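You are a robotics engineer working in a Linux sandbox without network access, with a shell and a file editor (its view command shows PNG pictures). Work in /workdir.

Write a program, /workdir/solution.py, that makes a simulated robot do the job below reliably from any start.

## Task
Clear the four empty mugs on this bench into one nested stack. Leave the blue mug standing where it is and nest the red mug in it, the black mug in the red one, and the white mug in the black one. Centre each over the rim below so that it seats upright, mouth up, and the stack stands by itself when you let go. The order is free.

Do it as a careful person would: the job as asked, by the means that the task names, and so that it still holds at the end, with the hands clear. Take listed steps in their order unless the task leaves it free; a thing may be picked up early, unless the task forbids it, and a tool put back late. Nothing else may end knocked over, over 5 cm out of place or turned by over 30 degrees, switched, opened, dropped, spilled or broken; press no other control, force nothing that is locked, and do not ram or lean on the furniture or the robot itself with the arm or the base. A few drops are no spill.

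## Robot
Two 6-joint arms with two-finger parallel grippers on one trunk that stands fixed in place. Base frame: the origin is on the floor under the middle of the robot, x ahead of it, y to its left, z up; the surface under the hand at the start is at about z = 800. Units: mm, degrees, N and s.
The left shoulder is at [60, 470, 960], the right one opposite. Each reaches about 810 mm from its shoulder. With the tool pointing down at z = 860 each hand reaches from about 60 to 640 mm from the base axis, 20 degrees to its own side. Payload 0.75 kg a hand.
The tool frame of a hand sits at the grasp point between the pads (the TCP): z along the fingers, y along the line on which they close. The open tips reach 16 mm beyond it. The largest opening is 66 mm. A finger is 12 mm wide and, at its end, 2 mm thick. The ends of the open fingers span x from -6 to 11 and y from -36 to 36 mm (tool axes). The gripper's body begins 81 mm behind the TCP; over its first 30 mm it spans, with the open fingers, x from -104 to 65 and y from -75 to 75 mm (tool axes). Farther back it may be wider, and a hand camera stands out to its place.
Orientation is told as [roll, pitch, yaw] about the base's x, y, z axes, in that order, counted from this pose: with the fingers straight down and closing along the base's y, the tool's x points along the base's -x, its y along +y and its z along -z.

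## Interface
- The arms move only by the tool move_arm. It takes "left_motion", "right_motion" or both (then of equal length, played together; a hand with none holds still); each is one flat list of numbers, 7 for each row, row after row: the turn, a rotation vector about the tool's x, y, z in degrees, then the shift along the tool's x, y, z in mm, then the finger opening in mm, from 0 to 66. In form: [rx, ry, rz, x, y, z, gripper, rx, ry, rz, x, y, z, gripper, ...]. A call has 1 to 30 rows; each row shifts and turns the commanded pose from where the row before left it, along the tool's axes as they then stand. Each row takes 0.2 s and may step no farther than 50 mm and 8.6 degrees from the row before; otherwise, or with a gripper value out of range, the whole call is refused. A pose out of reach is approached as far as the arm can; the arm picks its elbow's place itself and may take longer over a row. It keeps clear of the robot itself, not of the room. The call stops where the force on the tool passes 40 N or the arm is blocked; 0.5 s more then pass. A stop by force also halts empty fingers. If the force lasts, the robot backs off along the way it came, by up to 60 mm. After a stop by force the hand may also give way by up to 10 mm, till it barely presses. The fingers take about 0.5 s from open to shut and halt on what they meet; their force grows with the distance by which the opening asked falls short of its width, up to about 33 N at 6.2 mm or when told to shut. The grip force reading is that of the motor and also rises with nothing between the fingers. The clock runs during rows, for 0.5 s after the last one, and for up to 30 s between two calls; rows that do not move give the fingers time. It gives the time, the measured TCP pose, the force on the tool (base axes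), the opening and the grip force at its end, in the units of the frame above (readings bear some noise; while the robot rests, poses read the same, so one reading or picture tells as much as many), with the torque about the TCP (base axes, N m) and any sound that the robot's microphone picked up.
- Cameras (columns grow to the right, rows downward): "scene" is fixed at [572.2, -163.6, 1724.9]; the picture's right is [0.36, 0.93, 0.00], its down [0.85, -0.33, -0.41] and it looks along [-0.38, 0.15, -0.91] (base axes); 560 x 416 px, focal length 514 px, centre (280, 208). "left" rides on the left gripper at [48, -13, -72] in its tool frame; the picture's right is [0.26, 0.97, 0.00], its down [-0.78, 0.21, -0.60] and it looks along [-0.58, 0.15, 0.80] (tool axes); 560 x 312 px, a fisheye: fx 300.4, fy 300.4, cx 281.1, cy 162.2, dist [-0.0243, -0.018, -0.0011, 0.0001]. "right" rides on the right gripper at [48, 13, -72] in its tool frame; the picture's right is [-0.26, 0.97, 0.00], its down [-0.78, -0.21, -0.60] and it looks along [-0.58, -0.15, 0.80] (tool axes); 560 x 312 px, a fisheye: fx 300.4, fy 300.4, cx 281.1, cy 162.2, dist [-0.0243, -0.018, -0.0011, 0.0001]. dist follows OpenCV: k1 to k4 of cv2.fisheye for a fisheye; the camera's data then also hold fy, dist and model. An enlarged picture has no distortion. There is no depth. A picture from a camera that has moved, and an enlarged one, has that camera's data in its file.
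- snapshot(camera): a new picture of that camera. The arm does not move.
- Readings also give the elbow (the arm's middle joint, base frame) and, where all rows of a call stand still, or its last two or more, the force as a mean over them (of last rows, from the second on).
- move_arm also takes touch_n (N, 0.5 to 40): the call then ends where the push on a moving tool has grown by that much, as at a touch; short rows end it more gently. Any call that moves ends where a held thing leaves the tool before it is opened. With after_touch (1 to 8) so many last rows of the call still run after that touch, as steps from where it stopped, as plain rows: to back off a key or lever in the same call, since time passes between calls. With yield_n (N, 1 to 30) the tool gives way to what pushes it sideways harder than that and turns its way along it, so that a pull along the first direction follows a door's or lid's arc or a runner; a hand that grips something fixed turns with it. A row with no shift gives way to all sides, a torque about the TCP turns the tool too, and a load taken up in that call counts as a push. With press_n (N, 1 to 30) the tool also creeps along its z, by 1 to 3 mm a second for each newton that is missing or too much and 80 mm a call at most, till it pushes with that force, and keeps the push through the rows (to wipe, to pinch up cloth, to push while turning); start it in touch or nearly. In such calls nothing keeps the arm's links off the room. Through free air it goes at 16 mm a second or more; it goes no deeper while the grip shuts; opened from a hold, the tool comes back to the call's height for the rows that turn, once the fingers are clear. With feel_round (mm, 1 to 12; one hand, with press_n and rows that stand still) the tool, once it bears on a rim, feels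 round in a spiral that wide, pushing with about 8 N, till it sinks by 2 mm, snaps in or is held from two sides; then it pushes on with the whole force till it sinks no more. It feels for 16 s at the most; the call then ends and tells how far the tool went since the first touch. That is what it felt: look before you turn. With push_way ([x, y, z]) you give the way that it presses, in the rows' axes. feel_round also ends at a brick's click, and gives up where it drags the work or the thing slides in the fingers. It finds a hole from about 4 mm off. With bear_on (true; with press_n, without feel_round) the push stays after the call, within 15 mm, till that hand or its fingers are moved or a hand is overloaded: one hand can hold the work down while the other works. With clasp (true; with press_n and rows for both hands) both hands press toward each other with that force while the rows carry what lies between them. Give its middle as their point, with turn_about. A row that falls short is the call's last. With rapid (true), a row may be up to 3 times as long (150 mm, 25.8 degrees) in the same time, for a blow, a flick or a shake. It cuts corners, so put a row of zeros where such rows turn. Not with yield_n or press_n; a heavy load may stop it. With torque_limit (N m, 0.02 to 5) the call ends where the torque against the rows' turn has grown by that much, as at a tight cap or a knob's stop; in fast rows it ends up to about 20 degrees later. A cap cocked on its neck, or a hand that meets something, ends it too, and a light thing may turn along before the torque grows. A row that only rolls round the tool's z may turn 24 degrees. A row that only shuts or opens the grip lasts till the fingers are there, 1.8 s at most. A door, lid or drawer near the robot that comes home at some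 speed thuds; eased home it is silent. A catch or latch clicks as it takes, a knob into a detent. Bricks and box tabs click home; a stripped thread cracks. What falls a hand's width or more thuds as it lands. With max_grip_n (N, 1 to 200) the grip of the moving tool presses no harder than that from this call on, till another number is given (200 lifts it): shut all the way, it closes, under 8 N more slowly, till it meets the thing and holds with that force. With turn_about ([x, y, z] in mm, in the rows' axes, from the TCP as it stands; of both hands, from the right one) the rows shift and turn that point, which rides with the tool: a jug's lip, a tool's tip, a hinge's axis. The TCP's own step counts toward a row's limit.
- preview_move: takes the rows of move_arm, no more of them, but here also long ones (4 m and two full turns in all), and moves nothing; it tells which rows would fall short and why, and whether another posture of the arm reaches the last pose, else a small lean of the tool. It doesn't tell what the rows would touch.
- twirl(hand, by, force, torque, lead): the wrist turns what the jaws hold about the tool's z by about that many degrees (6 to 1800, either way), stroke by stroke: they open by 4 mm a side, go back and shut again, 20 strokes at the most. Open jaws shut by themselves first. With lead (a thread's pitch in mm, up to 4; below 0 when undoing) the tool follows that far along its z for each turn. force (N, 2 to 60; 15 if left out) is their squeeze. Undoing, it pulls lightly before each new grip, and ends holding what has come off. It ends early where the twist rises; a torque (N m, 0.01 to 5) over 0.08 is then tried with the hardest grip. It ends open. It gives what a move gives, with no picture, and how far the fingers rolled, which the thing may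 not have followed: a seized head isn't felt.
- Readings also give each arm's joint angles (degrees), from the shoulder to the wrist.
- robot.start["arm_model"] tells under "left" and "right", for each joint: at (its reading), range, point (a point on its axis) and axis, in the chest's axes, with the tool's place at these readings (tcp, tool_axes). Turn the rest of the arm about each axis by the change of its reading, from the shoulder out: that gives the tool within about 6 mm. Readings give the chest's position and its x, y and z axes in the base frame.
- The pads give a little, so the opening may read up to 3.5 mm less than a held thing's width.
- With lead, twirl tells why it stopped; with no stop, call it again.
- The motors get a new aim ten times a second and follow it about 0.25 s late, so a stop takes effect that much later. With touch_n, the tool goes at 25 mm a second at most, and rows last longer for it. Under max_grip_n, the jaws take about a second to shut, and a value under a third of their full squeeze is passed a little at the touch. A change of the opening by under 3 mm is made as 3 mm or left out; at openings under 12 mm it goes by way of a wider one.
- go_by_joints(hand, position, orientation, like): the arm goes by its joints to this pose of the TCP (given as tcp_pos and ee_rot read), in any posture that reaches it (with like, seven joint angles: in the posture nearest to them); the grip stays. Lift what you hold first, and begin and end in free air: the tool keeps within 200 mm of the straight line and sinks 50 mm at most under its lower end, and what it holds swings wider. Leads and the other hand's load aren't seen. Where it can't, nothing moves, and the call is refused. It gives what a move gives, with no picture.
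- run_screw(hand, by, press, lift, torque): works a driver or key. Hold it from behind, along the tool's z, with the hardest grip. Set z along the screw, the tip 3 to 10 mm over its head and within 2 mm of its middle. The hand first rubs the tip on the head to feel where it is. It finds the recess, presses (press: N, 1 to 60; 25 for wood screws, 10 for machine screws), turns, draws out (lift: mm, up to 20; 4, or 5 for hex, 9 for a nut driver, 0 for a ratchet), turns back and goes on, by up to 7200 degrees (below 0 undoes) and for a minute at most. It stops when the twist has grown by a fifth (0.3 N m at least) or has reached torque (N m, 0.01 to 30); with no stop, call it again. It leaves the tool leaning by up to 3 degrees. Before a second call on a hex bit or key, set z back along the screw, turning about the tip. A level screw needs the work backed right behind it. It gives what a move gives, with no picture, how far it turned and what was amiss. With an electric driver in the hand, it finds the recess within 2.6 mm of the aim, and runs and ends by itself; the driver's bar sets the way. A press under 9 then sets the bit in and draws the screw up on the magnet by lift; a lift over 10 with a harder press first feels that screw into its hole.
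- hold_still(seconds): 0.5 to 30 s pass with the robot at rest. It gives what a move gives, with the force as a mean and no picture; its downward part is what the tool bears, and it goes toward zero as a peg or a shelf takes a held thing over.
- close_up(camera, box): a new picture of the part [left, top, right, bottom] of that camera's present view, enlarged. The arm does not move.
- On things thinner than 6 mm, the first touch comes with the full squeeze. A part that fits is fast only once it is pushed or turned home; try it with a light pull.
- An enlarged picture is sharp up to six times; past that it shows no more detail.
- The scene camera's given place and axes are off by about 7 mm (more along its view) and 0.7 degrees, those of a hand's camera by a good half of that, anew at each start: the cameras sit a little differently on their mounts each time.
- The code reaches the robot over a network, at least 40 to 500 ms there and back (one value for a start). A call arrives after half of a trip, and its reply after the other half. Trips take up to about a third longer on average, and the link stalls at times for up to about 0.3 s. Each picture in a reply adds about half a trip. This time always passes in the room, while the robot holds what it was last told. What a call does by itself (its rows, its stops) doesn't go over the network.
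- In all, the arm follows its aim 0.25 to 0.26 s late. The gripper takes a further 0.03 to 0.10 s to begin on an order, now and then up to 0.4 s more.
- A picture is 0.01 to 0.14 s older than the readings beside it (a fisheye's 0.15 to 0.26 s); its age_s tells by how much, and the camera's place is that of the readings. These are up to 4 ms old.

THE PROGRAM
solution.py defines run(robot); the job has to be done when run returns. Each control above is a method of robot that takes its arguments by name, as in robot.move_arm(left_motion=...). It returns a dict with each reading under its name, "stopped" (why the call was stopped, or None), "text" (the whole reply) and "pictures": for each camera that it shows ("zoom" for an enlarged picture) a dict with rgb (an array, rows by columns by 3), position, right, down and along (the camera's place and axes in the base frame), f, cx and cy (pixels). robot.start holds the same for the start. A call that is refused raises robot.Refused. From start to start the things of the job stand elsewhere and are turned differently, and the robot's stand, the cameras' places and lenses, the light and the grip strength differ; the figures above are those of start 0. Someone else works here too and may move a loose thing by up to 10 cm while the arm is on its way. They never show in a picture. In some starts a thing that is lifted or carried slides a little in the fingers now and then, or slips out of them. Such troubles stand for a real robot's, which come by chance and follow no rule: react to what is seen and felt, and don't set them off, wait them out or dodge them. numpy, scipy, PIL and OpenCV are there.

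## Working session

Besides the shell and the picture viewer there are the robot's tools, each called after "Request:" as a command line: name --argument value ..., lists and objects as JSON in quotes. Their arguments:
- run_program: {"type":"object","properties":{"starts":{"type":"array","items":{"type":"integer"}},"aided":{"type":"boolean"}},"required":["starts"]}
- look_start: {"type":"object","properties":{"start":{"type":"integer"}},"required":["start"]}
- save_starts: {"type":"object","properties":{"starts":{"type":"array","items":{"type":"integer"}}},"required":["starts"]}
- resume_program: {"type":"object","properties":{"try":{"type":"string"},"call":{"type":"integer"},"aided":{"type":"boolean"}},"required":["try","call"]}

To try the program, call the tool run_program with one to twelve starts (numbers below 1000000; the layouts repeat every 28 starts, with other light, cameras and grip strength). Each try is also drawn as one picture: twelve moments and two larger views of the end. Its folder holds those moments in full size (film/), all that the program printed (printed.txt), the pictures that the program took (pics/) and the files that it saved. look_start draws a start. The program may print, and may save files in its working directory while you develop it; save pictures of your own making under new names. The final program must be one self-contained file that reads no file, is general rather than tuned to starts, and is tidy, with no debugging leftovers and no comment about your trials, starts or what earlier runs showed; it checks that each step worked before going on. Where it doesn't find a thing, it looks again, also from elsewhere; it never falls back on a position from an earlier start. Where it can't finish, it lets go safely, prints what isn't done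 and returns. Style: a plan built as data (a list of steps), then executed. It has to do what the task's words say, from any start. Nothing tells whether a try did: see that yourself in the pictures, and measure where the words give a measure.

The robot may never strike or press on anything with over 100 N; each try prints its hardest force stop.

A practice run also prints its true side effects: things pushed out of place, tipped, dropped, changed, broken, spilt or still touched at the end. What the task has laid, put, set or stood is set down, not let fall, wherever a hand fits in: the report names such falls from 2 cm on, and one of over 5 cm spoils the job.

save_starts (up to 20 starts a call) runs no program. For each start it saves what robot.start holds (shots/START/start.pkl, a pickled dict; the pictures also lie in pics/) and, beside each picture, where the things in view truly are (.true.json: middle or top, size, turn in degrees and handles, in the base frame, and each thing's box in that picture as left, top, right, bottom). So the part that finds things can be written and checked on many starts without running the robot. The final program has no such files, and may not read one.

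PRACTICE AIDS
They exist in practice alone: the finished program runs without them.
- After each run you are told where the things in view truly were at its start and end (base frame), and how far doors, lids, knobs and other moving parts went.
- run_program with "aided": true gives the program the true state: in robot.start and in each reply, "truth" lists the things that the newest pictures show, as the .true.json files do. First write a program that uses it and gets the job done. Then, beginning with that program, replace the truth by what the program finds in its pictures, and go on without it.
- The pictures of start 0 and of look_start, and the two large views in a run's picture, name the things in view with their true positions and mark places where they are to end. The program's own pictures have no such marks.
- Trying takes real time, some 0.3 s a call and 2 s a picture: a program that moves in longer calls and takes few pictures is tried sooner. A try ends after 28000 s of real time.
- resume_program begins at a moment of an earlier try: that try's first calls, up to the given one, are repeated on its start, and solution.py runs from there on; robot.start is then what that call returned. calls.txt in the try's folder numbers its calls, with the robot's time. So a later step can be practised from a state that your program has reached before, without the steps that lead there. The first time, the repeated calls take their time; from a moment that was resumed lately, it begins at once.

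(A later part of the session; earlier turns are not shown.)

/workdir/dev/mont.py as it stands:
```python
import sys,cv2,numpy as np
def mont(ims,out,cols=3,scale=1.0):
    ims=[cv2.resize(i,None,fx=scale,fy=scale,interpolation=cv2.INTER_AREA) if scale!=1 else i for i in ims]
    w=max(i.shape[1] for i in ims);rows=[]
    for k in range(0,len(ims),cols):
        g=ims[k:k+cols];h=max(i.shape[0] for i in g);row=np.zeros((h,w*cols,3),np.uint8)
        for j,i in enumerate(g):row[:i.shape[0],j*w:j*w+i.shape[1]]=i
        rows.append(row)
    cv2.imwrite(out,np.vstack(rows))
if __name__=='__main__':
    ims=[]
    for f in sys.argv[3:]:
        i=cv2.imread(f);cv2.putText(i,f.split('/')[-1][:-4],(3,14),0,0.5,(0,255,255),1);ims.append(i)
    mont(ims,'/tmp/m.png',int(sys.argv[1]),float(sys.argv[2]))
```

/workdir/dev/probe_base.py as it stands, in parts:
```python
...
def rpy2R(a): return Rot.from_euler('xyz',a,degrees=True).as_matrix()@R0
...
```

View /tmp/m.png

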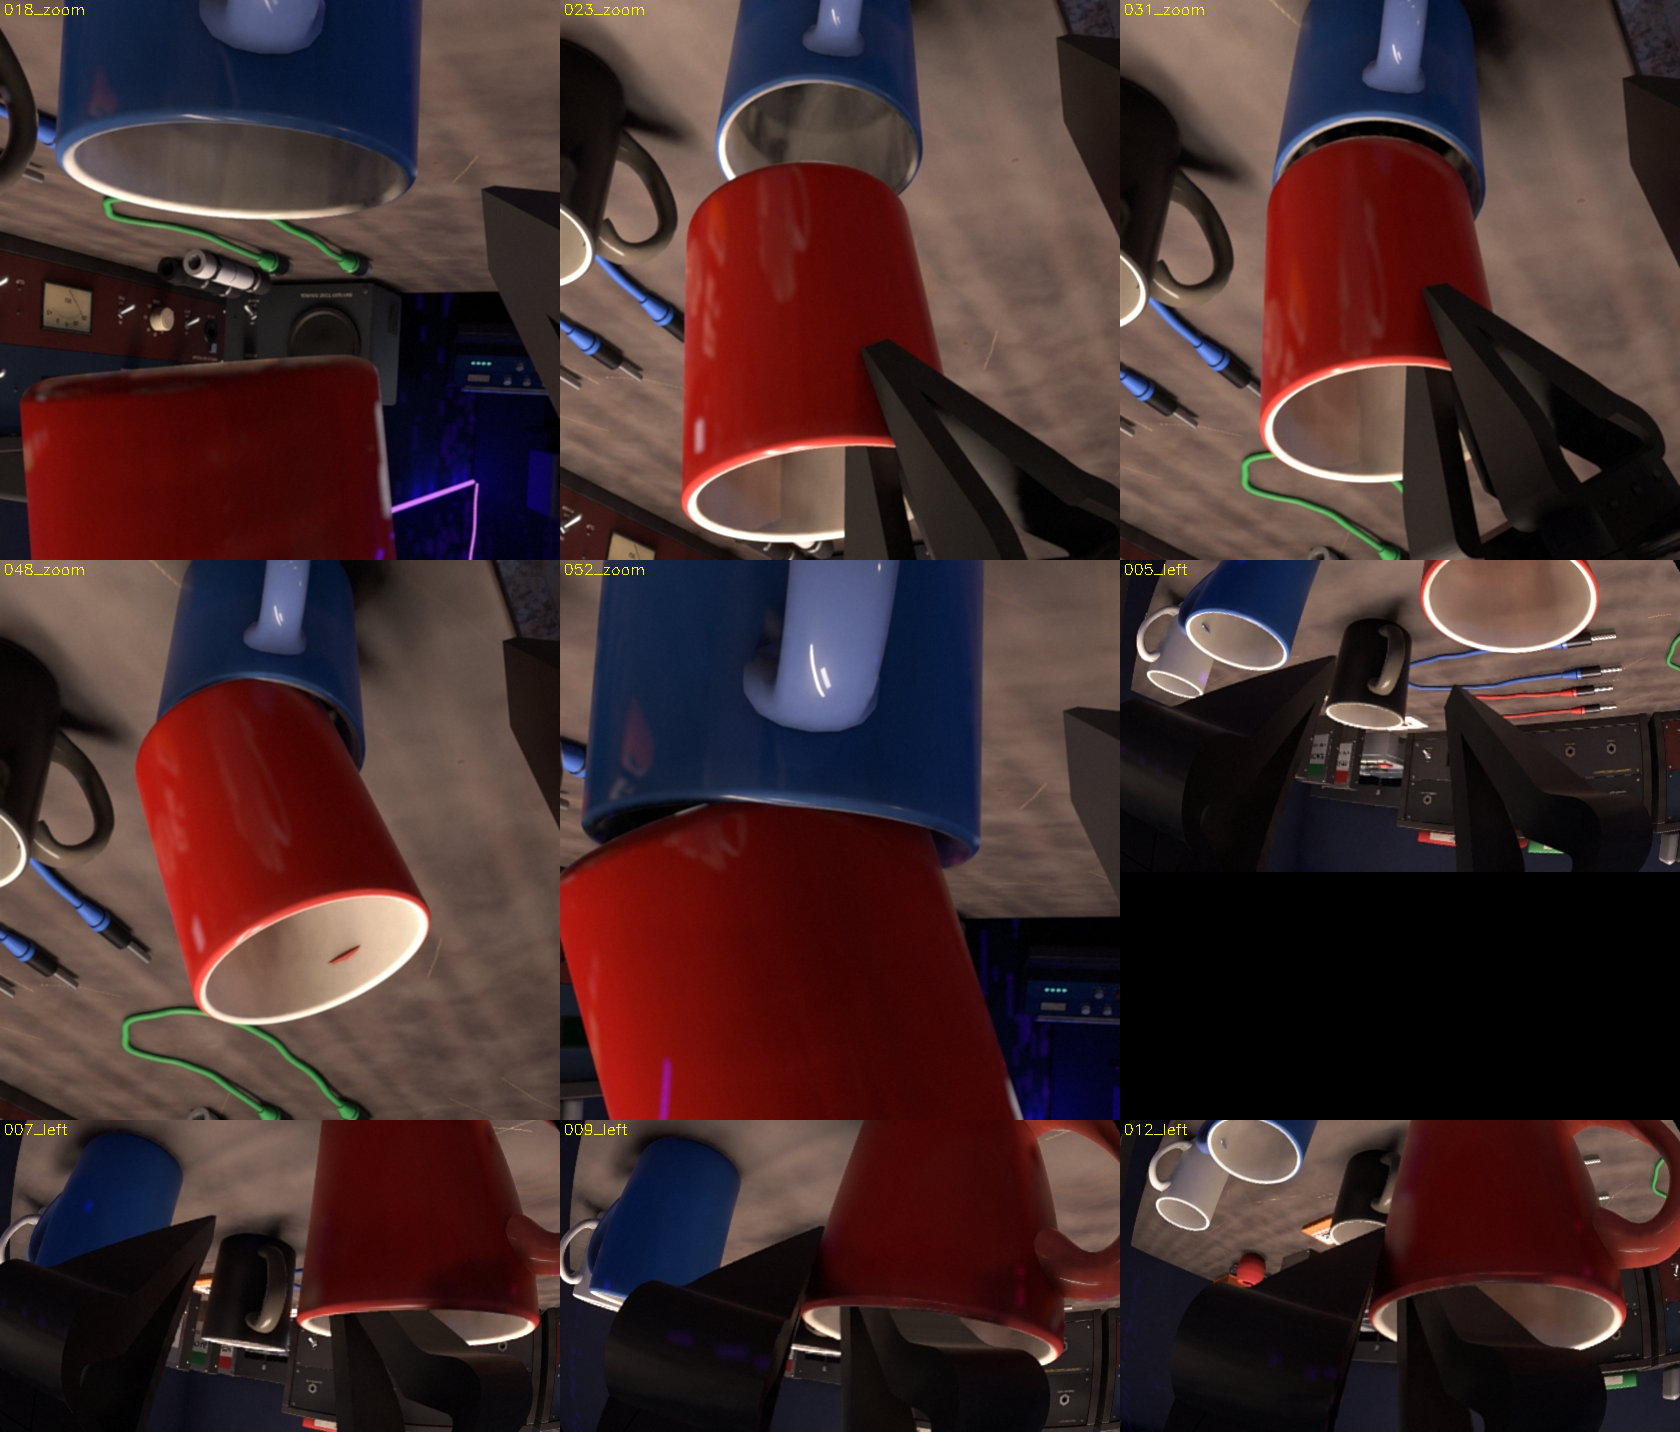

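```bash
cd /workdir; cat > dev/kin_test.py <<'EOF'
import pickle,re,sys,numpy as np
from scipy.spatial.transform import Rotation as Rot
sys.path.insert(0,'dev')
from probe_base import *
st=pickle.load(open('shots/0/start.pkl','rb'))
J=[0,1,3,4,5,6]
class K:
    def __init__(s,side):
        m=st['arm_model'][side];s.at=np.array(m['at'])[J];s.pt=np.array(m['point'])[J]+st['chest position'];s.ax=np.array(m['axis'])[J]
        s.ax/=np.linalg.norm(s.ax,axis=1)[:,None]
        s.p=np.array(m['tcp'])+st['chest position'];s.R=Rot.from_matrix(np.array(m['tool_axes']).T).as_matrix()
    def fk(s,q):
        R=np.eye(3);t=np.zeros(3);A=[];P=[]
        for i in range(6):
            A.append(R@s.ax[i]);P.append(R@s.pt[i]+t)
            Q=Rot.from_rotvec(s.ax[i]*np.radians(q[i]-s.at[i])).as_matrix()
            t=t+R@(s.pt[i]-Q@s.pt[i]);R=R@Q
        p=R@s.p+t;A=np.array(A)
        return p,R@s.R,np.vstack([np.cross(A,p-np.array(P)).T,A.T])
    def ik(s,p,R,q):
        q=np.array(q,float)
        for _ in range(30):
            a,B,Jm=s.fk(q);e=np.r_[p-a,Rot.from_matrix(R@B.T).as_rotvec()]
            q+=np.degrees(np.linalg.solve(Jm,e))
        return q
if __name__=='__main__':
  ks={s:K(s) for s in('left','right')}
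  for run in sys.argv[1:]:
    log=[r for t,r in pickle.load(open(run+'/log.pkl','rb')) if 'left_tcp_pos' in r and not r['pictures']]
    lines=[l for l in open(run+'/printed.txt') if ' cmd ' in l]
    prev={}
    for l,r in zip(lines,log):
        side=l.split()[1];k=ks[side]
        v=lambda n:np.array(re.search(n+r' \[([^\]]*)\]',l).group(1).split(),float)
        q=np.array(r[side+'_joint angles'])[J];pm=np.array(r[side+'_tcp_pos']);Rm=rpy2R(r[side+'_ee_rot'])
        a,B,_=k.fk(q);qm=k.ik(pm,Rm,q)
        qc=k.ik(v('cmd'),Rot.from_rotvec(-np.radians(v('rot'))).as_matrix()@Rm,q)
        np.set_printoptions(precision=2,suppress=True,linewidth=200,floatmode='fixed',sign=' ')
        print(f'{l.split()[0]:6s}{side:6s}','fk %.1f'%np.linalg.norm(a-pm),'dq',qm-prev.get(side,qm),'err',qm-qc);prev[side]=qm
EOF
python3 dev/kin_test.py runs/004_start0 runs/005_start0
```

```text
away  right  fk 0.1 dq [ 0.00  0.00  0.00  0.00  0.00  0.00] err [-0.13  0.46 -0.55  0.22 -0.20 -0.09]
away  left   fk 0.4 dq [ 0.00  0.00  0.00  0.00  0.00  0.00] err [-1.28  0.03 -0.07  0.79 -0.44 -1.15]
above left   fk 0.4 dq [ 27.53  61.57 -52.76  -0.50  -8.76 -34.29] err [-0.33 -1.08  1.12  0.27 -0.48 -0.03]
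down  left   fk 0.3 dq [  0.08   3.56  11.96   0.08 -16.12  -0.13] err [-0.28 -0.78 -0.56  0.41  0.34 -0.19]
shut  left   fk 0.2 dq [ 0.04  0.12  0.09 -0.23 -0.16 -0.00] err [-0.22 -0.69 -0.42  0.12  0.12 -0.15]
lift  left   fk 0.6 dq [  0.07   2.73 -38.22   0.13  36.55   0.21] err [-0.17  0.43 -0.81  0.31  0.51  0.04]
side  right  fk 0.4 dq [ 21.96  33.34  -6.81  51.41 -64.45 -86.91] err [-0.21 -0.73  0.73 -0.45  0.54  0.21]
side  right  fk 0.3 dq [  3.13   8.50   1.44  14.94  -8.13 -15.72] err [-0.29 -0.91 -0.18 -0.61  0.55  0.43]
away  right  fk 0.4 dq [ 0.00  0.00  0.00  0.00  0.00  0.00] err [-0.12  0.45 -0.58  0.22 -0.16 -0.09]
away  left   fk 0.4 dq [ 0.00  0.00  0.00  0.00  0.00  0.00] err [-0.24  0.09 -0.02  0.36 -0.12 -0.09]
above left   fk 0.5 dq [ 16.23  31.59  -0.15 -13.97 -64.80 -18.86] err [-0.05 -0.91  0.86  0.33  0.21  0.45]
down  left   fk 0.5 dq [ -0.07   7.52   4.50  -8.37 -12.90   8.70] err [-0.09 -0.95 -0.23  0.39 -0.15 -0.23]
shut  left   fk 0.8 dq [-0.03  0.20  0.01 -0.29  0.05 -0.04] err [-0.18 -0.75 -0.20  0.46 -0.17 -0.62]
lift  left   fk 0.7 dq [ -0.06  -9.19 -13.25  12.07  25.34 -12.99] err [-0.20  1.86  0.63  0.32  0.28  0.45]
over  left   fk 0.4 dq [ 11.04  19.63 -32.80   4.00  10.29  -7.30] err [-0.15 -0.55  1.21  0.01 -0.20  0.46]
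side  right  fk 0.6 dq [ 28.68   5.13  27.48  34.25 -83.23 -75.97] err [-0.02 -0.85 -0.31 -0.24  0.32 -0.43]
side  right  fk 0.6 dq [  0.21  11.36   8.68  95.12  -4.96 -96.49] err [ 0.19 -0.56 -0.49  1.66 -0.23 -2.18]
side  right  fk 0.7 dq [  0.03  -9.76  -7.57 -93.27   3.75  95.55] err [ 0.23  0.76  0.78  1.44 -0.89 -1.24]
obs   right  fk 0.5 dq [  1.39   0.62 -25.49 -33.29  55.50  31.77] err [-0.18 -1.11  1.21  0.12 -0.81 -0.13]
corr  left   fk 0.5 dq [-0.48  0.24  6.64  0.07 -6.53 -0.10] err [ 0.22  0.65 -0.31  0.06  0.57  0.43]
corr  left   fk 0.8 dq [-0.44  0.06  0.33  0.10 -0.10 -0.40] err [ 0.24  1.28 -0.14 -0.20  0.07  0.68]
corr  left   fk 0.5 dq [-0.10  0.03 -0.08  0.17  0.94 -0.37] err [ 0.01  1.52  0.76 -0.05 -0.16  0.28]
down  left   fk 0.4 dq [ 0.00 -0.07  0.07  0.06 -0.31 -0.03] err [ 0.03  1.33  0.09  0.01  0.39  0.23]
down  left   fk 0.2 dq [ 0.02 -0.04  0.38 -0.03 -0.84  0.06] err [ 0.02  1.14 -0.27  0.21  0.42  0.05]
down  left   fk 1.0 dq [ 0.01  0.03  0.54 -0.12 -0.87 -0.04] err [ 0.06  1.01 -0.41  0.02  0.39  0.02]
down  left   fk 0.9 dq [ 0.08 -0.15  0.87 -0.24 -1.20  0.12] err [ 0.12  0.68 -0.22 -0.04  0.03 -0.09]
down  left   fk 0.3 dq [ 0.11 -0.25  0.69 -0.05 -0.74 -0.01] err [ 0.22  0.29 -0.27  0.04  0.25 -0.27]
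open  left   fk 0.5 dq [ 0.04 -0.11  0.39 -0.30 -0.25  0.52] err [ 0.26  0.18  0.12 -0.26 -0.00  0.25]
up    left   fk 0.8 dq [-0.07  0.05 -8.38  0.75 10.32 -1.23] err [ 0.19  1.43  1.24 -0.40 -0.34  0.40]
away  left   fk 0.2 dq [-26.09 -49.52  40.04   6.19  41.36  31.47] err [-0.03  0.11 -0.22  0.39 -0.35 -0.59]
side  right  fk 0.5 dq [ -1.04   2.86  26.26  33.07 -56.30 -32.71] err [ 0.01 -1.01 -0.08  0.44  0.50 -0.70]
side  right  fk 0.5 dq [ -0.07   9.48   5.36  80.38  -5.38 -82.06] err [-0.09 -0.76 -0.51 -0.80 -0.17 -0.18]
```

```bash
cd /workdir; python3 -c "
import cv2,numpy as np
def c(f,x,y,w,h,s,g=1):
    i=cv2.imread(f)[y:y+h,x:x+w];i=(255*(i/255.)**g).astype(np.uint8);return cv2.resize(i,None,fx=s,fy=s,interpolation=cv2.INTER_CUBIC)
a=c('runs/004_start0/pics/005_zoom.png',160,115,230,230,2.4)
b=c('runs/004_start0/pics/007_zoom.png',155,115,230,230,2.4)
d=c('runs/005_start0/pics/023_zoom.png',145,50,230,230,2.4,0.7)
e=c('runs/005_start0/pics/018_zoom.png',0,90,230,340,2.4,0.6)
f=c('runs/005_start0/pics/018_zoom.png',230,90,230,340,2.4,0.6)
g=c('runs/005_start0/pics/048_zoom.png',170,220,276,340,2.0,1)
import sys;sys.path.insert(0,'dev');from mont import mont
mont([a,b,d,e,f,g],'/tmp/m.png')
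"; cat runs/005_start0/pics/018_zoom.json
```

```text
{"position": [238.5, -246.1, 944.9], "right": [-0.8642, 0.5029, -0.0122], "down": [-0.0183, -0.0071, 0.9998], "along": [0.5027, 0.8644, 0.0153], "f": 782.8, "cx": 270.6, "cy": 416.1, "age_s": 0.166}
```

View /tmp/m.png

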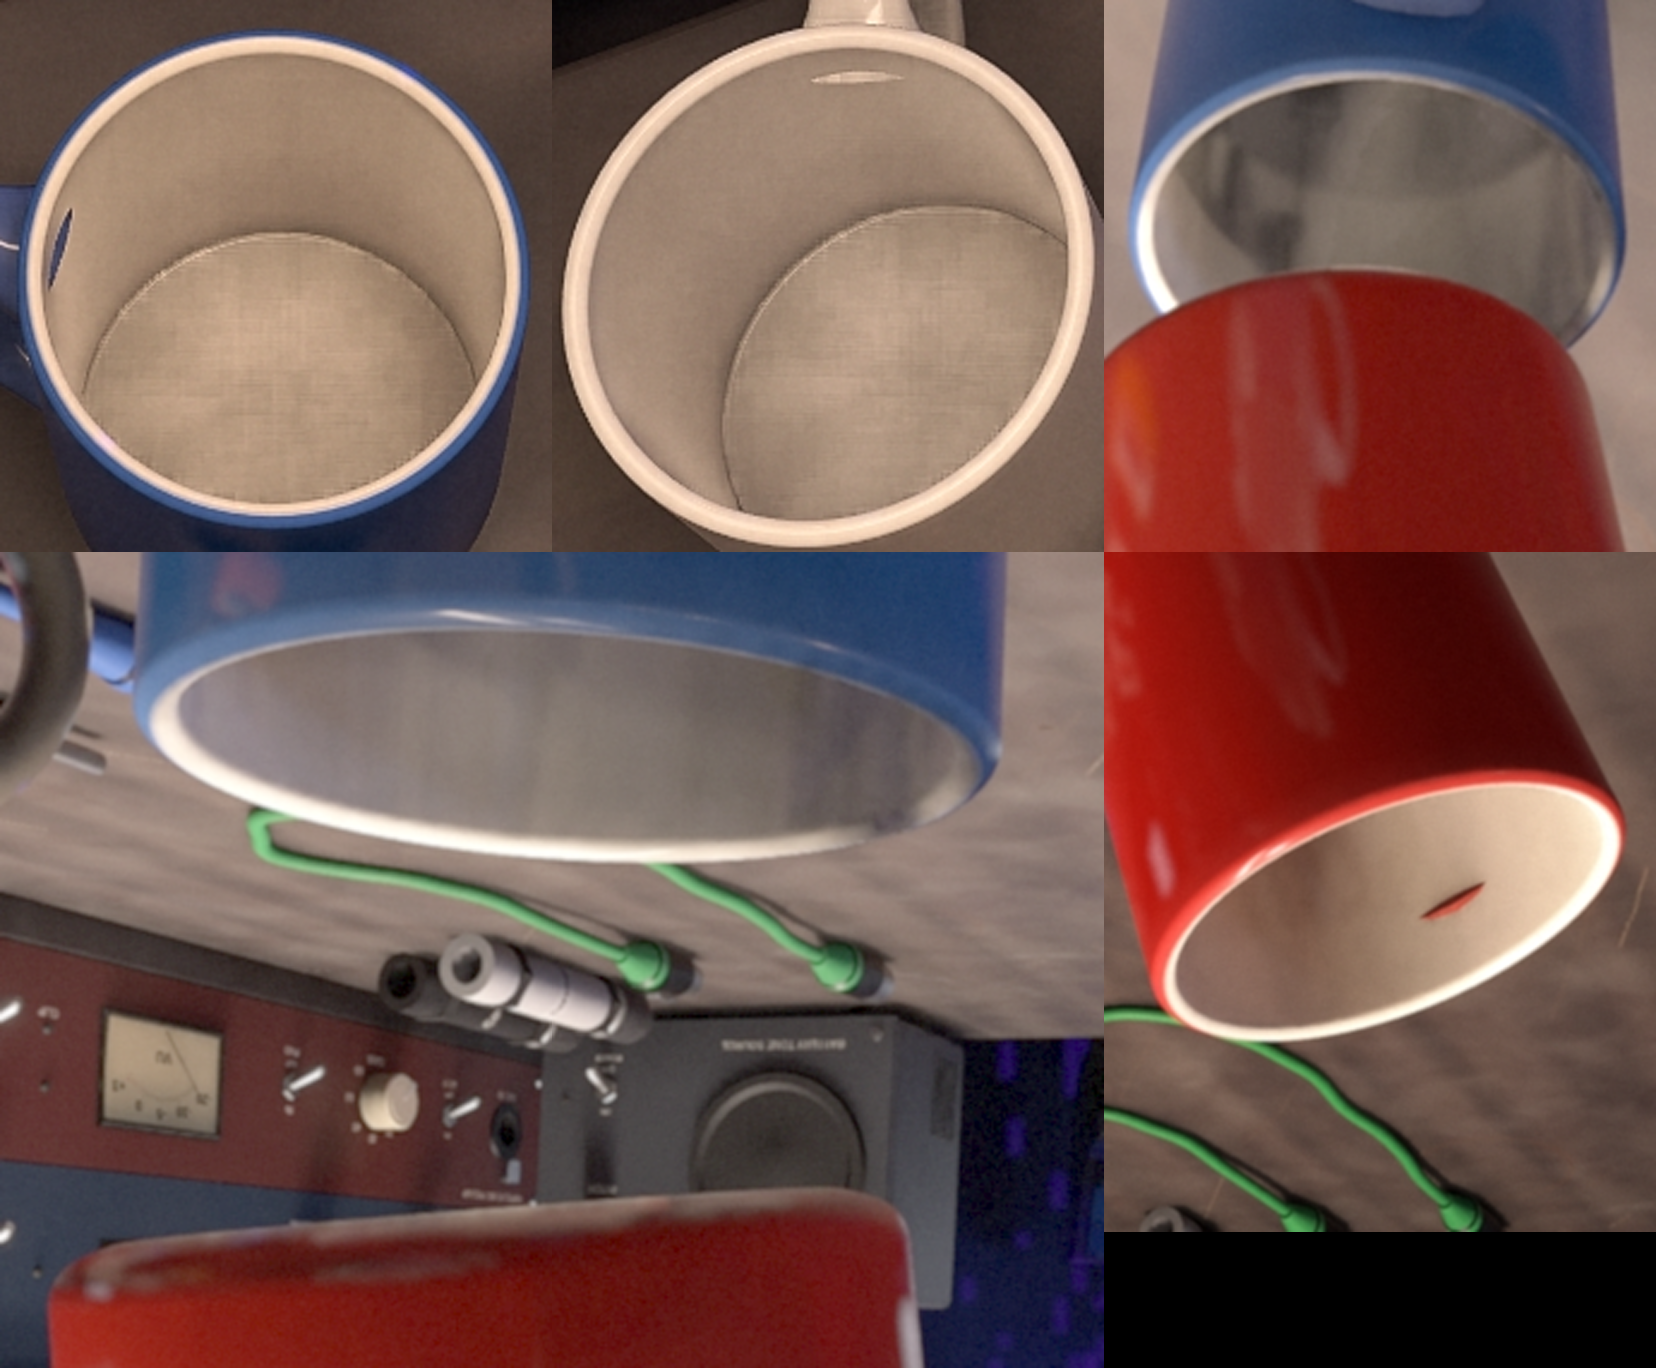

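```bash
mkdir -p /workdir/parts && cd /workdir
cat > parts/00_head.py <<'EOF'
"""Nest the red, the black and the white mug on the blue one.

One hand pinches a mug's rim and carries it over the stack.  The camera of the other hand
measures both rims and steers the mug until it is centred, upright and seated.
Lengths are in mm, angles in degrees, places in the base frame.
"""
import itertools
import math
from dataclasses import dataclass, field

import cv2
import numpy as np
from scipy.ndimage import gaussian_filter1d, map_coordinates, maximum_filter
from scipy.spatial.transform import Rotation

ORDER = ("blue", "red", "black", "white")       # the finished stack, from the bench up

BENCH = 800.0
MUG_HEIGHT = 95.0
MUG_RADIUS = 39.0
LIP = 2.25                                      # half the wall: radius of the rounded lip
WALL_RADIUS = MUG_RADIUS - LIP
GLAZE_RADIUS = 37.0                             # where the cream lining meets the colour
PITCH = 93.0                                    # rim to rim in the nested stack

UP = np.array([0.0, 0.0, 1.0])


class Setback(Exception):
    """A step did not work out; the job goes on from a fresh look at the bench."""


# ---------------------------------------------------------------- geometry

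def unit(v):
    return v / np.linalg.norm(v, axis=-1, keepdims=True)


def level(azimuth):
    """Horizontal unit vector(s) at an azimuth."""
    a = np.radians(azimuth)
    return np.stack([np.cos(a), np.sin(a), np.zeros_like(a)], axis=-1)


def azimuth_of(v):
    return math.degrees(math.atan2(v[1], v[0]))


def wrap(angle):
    return (angle + 180.0) % 360.0 - 180.0


def spin(axis, angle):
    """Rotation matrix (or matrices) about the x, y or z axis, numbered 0, 1, 2."""
    a = np.radians(angle)
    i, j = (axis + 1) % 3, (axis + 2) % 3
    m = np.zeros(np.shape(a) + (3, 3))
    m[..., axis, axis] = 1.0
    m[..., i, i] = m[..., j, j] = np.cos(a)
    m[..., j, i] = np.sin(a)
    m[..., i, j] = -np.sin(a)
    return m


def angle_between(a, b):
    return math.degrees(math.atan2(np.linalg.norm(np.cross(a, b)), a @ b))


def turn_onto(a, b):
    """The smallest rotation that takes direction a to direction b."""
    return Rotation.align_vectors([b], [a])[0].as_matrix()


def spokes(axis, count):
    """Unit vectors evenly spread round an axis."""
    first = unit(np.cross(axis, np.eye(3)[np.argmin(np.abs(axis))]))
    a = np.linspace(0.0, 2 * math.pi, count, endpoint=False)[:, None]
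    return np.cos(a) * first + np.sin(a) * np.cross(axis, first)


EOF
cat > parts/10_vision.py <<'EOF'
# ---------------------------------------------------------------- seeing

class View:
    """A picture together with the camera that took it."""

    def __init__(self, picture):
        self.data = picture
        self.rgb = np.asarray(picture["rgb"], np.float32)
        self.pale = self.rgb.min(axis=2)        # high on cream and white, low on every colour
        self.eye = np.array(picture["position"], float)
        axes = [picture[name] for name in ("right", "down", "along")]
        self.axes = Rotation.from_matrix(axes).as_matrix()

    def project(self, points):
        d = self.data
        local = (np.asarray(points) - self.eye) @ self.axes.T
        if d.get("dist") is None:
            flat = local[..., :2] / np.maximum(local[..., 2:], 1e-6)
        else:
            off = np.maximum(np.linalg.norm(local[..., :2], axis=-1, keepdims=True), 1e-9)
            t = np.arctan2(off, local[..., 2:])
            t = t * (1 + sum(k * t ** (2 * i + 2) for i, k in enumerate(d["dist"])))
            flat = local[..., :2] * t / off
        return flat * [d["f"], d.get("fy", d["f"])] + [d["cx"] - 0.5, d["cy"] - 0.5]

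    def scale(self, point):
        """Pixels per mm at a point."""
        return self.data["f"] / np.linalg.norm(point - self.eye)

    def shows(self, pixels):
        height, width = self.pale.shape
        return np.all((pixels > 1) & (pixels < [width - 2, height - 2]), axis=-1)

    @staticmethod
    def sample(image, pixels):
        if image.ndim == 3:
            return np.stack([View.sample(image[..., c], pixels) for c in range(3)], axis=-1)
        return map_coordinates(image, [pixels[..., 1], pixels[..., 0]], order=1, mode="nearest")


@dataclass
class Rim:
    """The mouth of a mug: its middle, its axis, and the share of its outline that was seen."""
    centre: np.ndarray
    axis: np.ndarray
    seen: float = 0.0

    @property
    def foot(self):
        return self.centre - MUG_HEIGHT * self.axis


def lip_edges(view, centre, axis, radial, white):
    """Points on the sharp edges of a lip, and +1 where the picture pales toward the middle.

    A coloured mug shows the border of its lining.  A white one has no such border, so the
    outline of the rounded lip serves: the outer one behind, the inner one in front.
    """
    if not white:
        return centre + GLAZE_RADIUS * radial, np.ones(len(radial))
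    core = centre + WALL_RADIUS * radial - LIP * axis
    sight = unit(view.eye - core)
    rise, facing = sight @ axis, np.sum(sight * radial, axis=1)
    grazing = unit(rise[:, None] * radial - facing[:, None] * axis)
    sign = np.where(facing < 0.3 * np.abs(rise), 1.0, -1.0)
    return core + LIP * sign[:, None] * grazing, sign


def inward_normals(pixels):
    """Normals of a closed outline in the picture, pointing to its inside."""
    along = np.roll(pixels, -1, axis=0) - np.roll(pixels, 1, axis=0)
    normals = unit(np.stack([-along[:, 1], along[:, 0]], axis=1))
    return normals * np.sign(np.sum(normals * (pixels.mean(axis=0) - pixels)))


def fit_rim(view, guess, white, reach=3.0, tilt_doubt=10.0):
    """Pull a rim onto the edges in the picture that lie within `reach` of its outline."""
    centre, axis = guess.centre.copy(), guess.axis.copy()
    scale = view.scale(centre)
    blur = max(0.8, 0.2 * scale)
    doubt = np.array([40.0] * 3 + [math.radians(tilt_doubt)] * 2)
    swing = spokes(guess.axis, 4)[:2]
    start_radial = spokes(guess.axis, 144)
    state = np.zeros(5)

    def placed(s):
        turn = Rotation.from_rotvec(s[3:] @ swing)
        return guess.centre + s[:3], turn.apply(guess.axis), turn.apply(start_radial)

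    def outline(s):
        return view.project(lip_edges(view, *placed(s), white)[0])

    for width in np.maximum(np.geomspace(reach, 0.45, 6) * scale, 1.0):
        centre, axis, radial = placed(state)
        points, sign = lip_edges(view, centre, axis, radial, white)
        pixels = view.project(points)
        normals = inward_normals(view.project(centre + WALL_RADIUS * radial))
        steps = np.arange(-2 * width - 3, 2 * width + 3.01, 0.5)
        across = pixels[:, None] + steps[None, :, None] * normals[:, None]
        sideways = 0.4 * scale * normals[:, None, ::-1] * [1, -1]
        profile = sum(view.sample(view.pale, across + k * sideways) for k in (-1, 0, 1)) / 3
        slope = 2 * sign[:, None] * gaussian_filter1d(profile, 2 * blur, axis=1, order=1)
        before, here, after = slope[:, :-2], slope[:, 1:-1], slope[:, 2:]
        peaks = np.where((here >= before) & (here > after), np.maximum(here, 0), 0)
        best = np.argmax(peaks * np.exp(-0.5 * (steps[1:-1] / width) ** 2), axis=1)
        at = np.arange(len(best)), best
        bend = np.minimum(before[at] - 2 * here[at] + after[at], -1e-6)
        offset = steps[1:-1][best] + 0.25 * (before[at] - after[at]) / bend
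        strength = np.clip((peaks[at] * blur - 2.0) / 6.0, 0, 1) * view.shows(pixels)

        deltas = np.diag([0.1] * 3 + [0.002] * 2)
        jacobian = np.stack([np.sum((outline(state + d) - pixels) * normals, axis=1) / d.sum()
                             for d in deltas], axis=1)
        jacobian[np.abs(jacobian * deltas.diagonal()).max(axis=1) > 0.3 * scale] = 0
        change = np.zeros(5)
        for limit in np.geomspace(2.0, 0.8, 6) * width:
            miss = offset - jacobian @ change
            weight = strength * np.maximum(1 - (miss / limit) ** 2, 0) ** 2
            weighted = jacobian.T * weight / (0.3 * scale) ** 2
            change = np.linalg.solve(weighted @ jacobian + np.diag(doubt ** -2),
                                     weighted @ offset - state / doubt ** 2)
        state = state + change
    on_line = np.abs(offset - jacobian @ change) < max(0.3 * scale, 0.6)
    return Rim(*placed(state)[:2], float(np.mean(on_line & (strength > 0.3))))


def rim_guesses(view, guess, spread, tilt, count=4):
    """The likeliest places of a pale ring within `spread` and `tilt` of a guess."""
    cell = 1.5
    shrink = 1 / max(cell * view.scale(guess.centre), 1.0)
    small = cv2.resize(np.sqrt(view.pale), None, fx=shrink, fy=shrink,
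                       interpolation=cv2.INTER_AREA)
    small = cv2.GaussianBlur(small, (0, 0), 0.8)
    slope = np.stack(np.gradient(small)[::-1], axis=-1)
    slope /= np.linalg.norm(slope, axis=-1, keepdims=True) + 0.5
    sight = guess.centre - view.eye
    sides = spokes(unit(sight), 4)[:2]
    to_pixels = (view.project(guess.centre + sides) - view.project(guess.centre)) * shrink
    span = int(spread * np.abs(to_pixels).max()) + 1
    pad = span + 1
    slope = np.pad(slope, ((2 * pad, 2 * pad), (2 * pad, 2 * pad), (0, 0)))
    swing = spokes(guess.axis, 4)[:2]
    tilts = np.radians(np.linspace(-tilt, tilt, 2 * math.ceil(tilt / 5) + 1))
    stretch = min(spread / np.linalg.norm(sight), 0.2)
    depths = np.linspace(-stretch, stretch, 2 * math.ceil(stretch / 0.05) + 1)

    shapes, scores = [], []
    for depth, a, b in itertools.product(depths, tilts, tilts):
        centre = guess.centre + depth * sight
        axis = unit(guess.axis + a * swing[0] + b * swing[1])
        pixels = view.project(centre + (GLAZE_RADIUS + 0.5) * spokes(axis, 40))
        normals = inward_normals(pixels)
        cells = np.round((pixels + 0.5) * shrink - 0.5).astype(int)
        cells = np.clip(cells, -pad, np.array(small.shape[::-1]) + pad - 1) + 2 * pad
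        score = sum(slope[y - span:y + span + 1, x - span:x + span + 1] @ n
                    for (x, y), n in zip(cells, normals))
        shapes.append((centre, axis))
        scores.append(score)
    scores = np.array(scores)
    best = scores.max(axis=0)
    rows, columns = np.nonzero(best == maximum_filter(best, 5))
    guesses = []
    for k in np.argsort(-best[rows, columns])[:count]:
        centre, axis = shapes[np.argmax(scores[:, rows[k], columns[k]])]
        shift = np.linalg.solve(to_pixels.T, [columns[k] - span, rows[k] - span]) @ sides
        guesses.append(Rim(centre + shift, axis))
    return guesses


EOF
cat > dev/vt.py <<'EOF'
import sys,pickle,time,glob,json
sys.path.insert(0,'/workdir/dev')
exec(''.join(open(f).read() for f in sorted(glob.glob('/workdir/parts/*.py'))))
from mont import mont
np.set_printoptions(precision=2,suppress=True,linewidth=200)
def draw(view,rims,white=None,im=None,col=(0,255,0)):
    if im is None: im=np.ascontiguousarray(view.rgb[:,:,::-1].astype(np.uint8))
    for i,r in enumerate(rims):
        if r is None: continue
        p=view.project(lip_edges(view,r.centre,r.axis,spokes(r.axis,48),bool(white and white[i]))[0])
        for x,y in p:
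            if abs(x)<5000 and abs(y)<5000: cv2.circle(im,(int(x*16),int(y*16)),14,col,-1,cv2.LINE_AA,4)
    return im
def truth_rims(things):
    out=[]
    for t in things:
        if t['name']=='mug':
            out.append((np.array(t['centre'])-19*level(t['yaw'])+[0,0,47.6],t['yaw'],t['tilt']))
    return out
EOF
cat > /tmp/t1.py <<'EOF'
exec(open('/workdir/dev/vt.py').read())
ims=[]
log=pickle.load(open('/workdir/runs/004_start0/log.pkl','rb'))
T=truth_rims(log[2][1]['truth'])
zs=[r for t,r in log if t=='zoom']
for i in range(4):
    v=View(zs[i]['pictures']['zoom']);t=time.time()
    gs=rim_guesses(v,Rim(T[i][0],UP),25,0)
    f=max((fit_rim(v,g,i==3,tilt_doubt=1) for g in gs),key=lambda r:r.seen)
    print(T[i][0],f,time.time()-t);ims.append(draw(v,[f],[i==3]))
log=pickle.load(open('/workdir/runs/005_start0/log.pkl','rb'))
zs=[r for t,r in log if t=='zoom']
for z in zs[1:4]:
    v=View(z['pictures']['zoom']);T=truth_rims(z['truth']);fs=[]
    for i in (0,1):
        t=time.time();gs=rim_guesses(v,Rim(T[i][0],UP),40,10)
        f=max((fit_rim(v,g,False) for g in gs),key=lambda r:r.seen);fs.append(f)
        print(T[i],f,time.time()-t)
    print('  rel tilt',angle_between(fs[0].axis,fs[1].axis))
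    ims.append(draw(v,fs))
z=[r for t,r in log if t=='left'][0];v=View(z['pictures']['left']);T=truth_rims(z['truth']);fs=[]
for i in range(4):
    gs=rim_guesses(v,Rim(T[i][0],UP),30,5)
    f=max((fit_rim(v,g,i==3) for g in gs),key=lambda r:r.seen);fs.append(f);print(T[i],f)
ims.append(draw(v,fs,[0,0,0,1]))
mont(ims,'/tmp/m.png',4,0.75)
EOF
python3 /tmp/t1.py
```

```text
[379.92  76.22 894.6 ] Rim(centre=array([395.34,  63.96, 916.8 ]), axis=array([-0.03,  0.  ,  1.  ]), seen=1.0) 0.04862403869628906
[331.9  -82.44 894.6 ] Rim(centre=array([348.01, -90.4 , 914.75]), axis=array([0.02, 0.02, 1.  ]), seen=1.0) 0.058939218521118164
[483.07 -99.11 894.6 ] Rim(centre=array([ 494.46, -104.64,  919.92]), axis=array([-0.05,  0.01,  1.  ]), seen=1.0) 0.06858205795288086
[ 319.96 -255.19  894.6 ] Rim(centre=array([ 335.44, -257.58,  911.64]), axis=array([-0.04, -0.01,  1.  ]), seen=0.8472222222222222) 0.06265926361083984
(array([ 327.33,  -90.95, 1031.6 ]), 94.0, 8) Rim(centre=array([ 331.32,  -93.2 , 1041.43]), axis=array([-0.11,  0.05,  0.99]), seen=0.5972222222222222) 0.26067519187927246
(array([331.9 , -82.44, 894.6 ]), -125.0, 0) Rim(centre=array([334.17, -94.12, 911.37]), axis=array([-0.  , -0.03,  1.  ]), seen=0.5972222222222222) 0.1551039218902588
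  rel tilt 7.316971121471802
(array([331.99, -78.97, 989.6 ]), 93.0, 6) Rim(centre=array([ 329.12,  -92.17, 1006.12]), axis=array([-0.08,  0.03,  1.  ]), seen=0.5555555555555556) 0.1516554355621338
(array([331.9 , -82.44, 894.6 ]), -125.0, 0) Rim(centre=array([332.73, -95.47, 914.21]), axis=array([ 0.  , -0.04,  1.  ]), seen=0.4236111111111111) 0.178558349609375
  rel tilt 6.603209217102505
(array([326.66, -80.99, 981.6 ]), 92.0, 19) Rim(centre=array([319.28, -81.56, 995.63]), axis=array([-0.26,  0.18,  0.95]), seen=0.9652777777777778) 0.17229986190795898
(array([332.17, -81.63, 894.6 ]), -126.0, 0) Rim(centre=array([ 324.87, -152.73,  917.58]), axis=array([0.23, 0.45, 0.86]), seen=0.14583333333333334) 0.21142005920410156
  rel tilt 32.80664605499644
(array([379.92,  76.22, 894.6 ]), 118.0, 0) Rim(centre=array([377.77,  80.96, 896.93]), axis=array([0.07, 0.01, 1.  ]), seen=0.7708333333333334)
(array([331.9 , -82.44, 894.6 ]), -125.0, 0) Rim(centre=array([337.58, -74.45, 901.26]), axis=array([0.05, 0.02, 1.  ]), seen=0.9236111111111112)
(array([483.07, -99.11, 894.6 ]), 122.0, 0) Rim(centre=array([482.68, -82.87, 892.87]), axis=array([0.04, 0.04, 1.  ]), seen=0.8958333333333334)
(array([ 319.96, -255.19,  894.6 ]), 161.0, 0) Rim(centre=array([ 334.75, -247.49,  902.83]), axis=array([0.06, 0.02, 1.  ]), seen=0.9166666666666666)
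```

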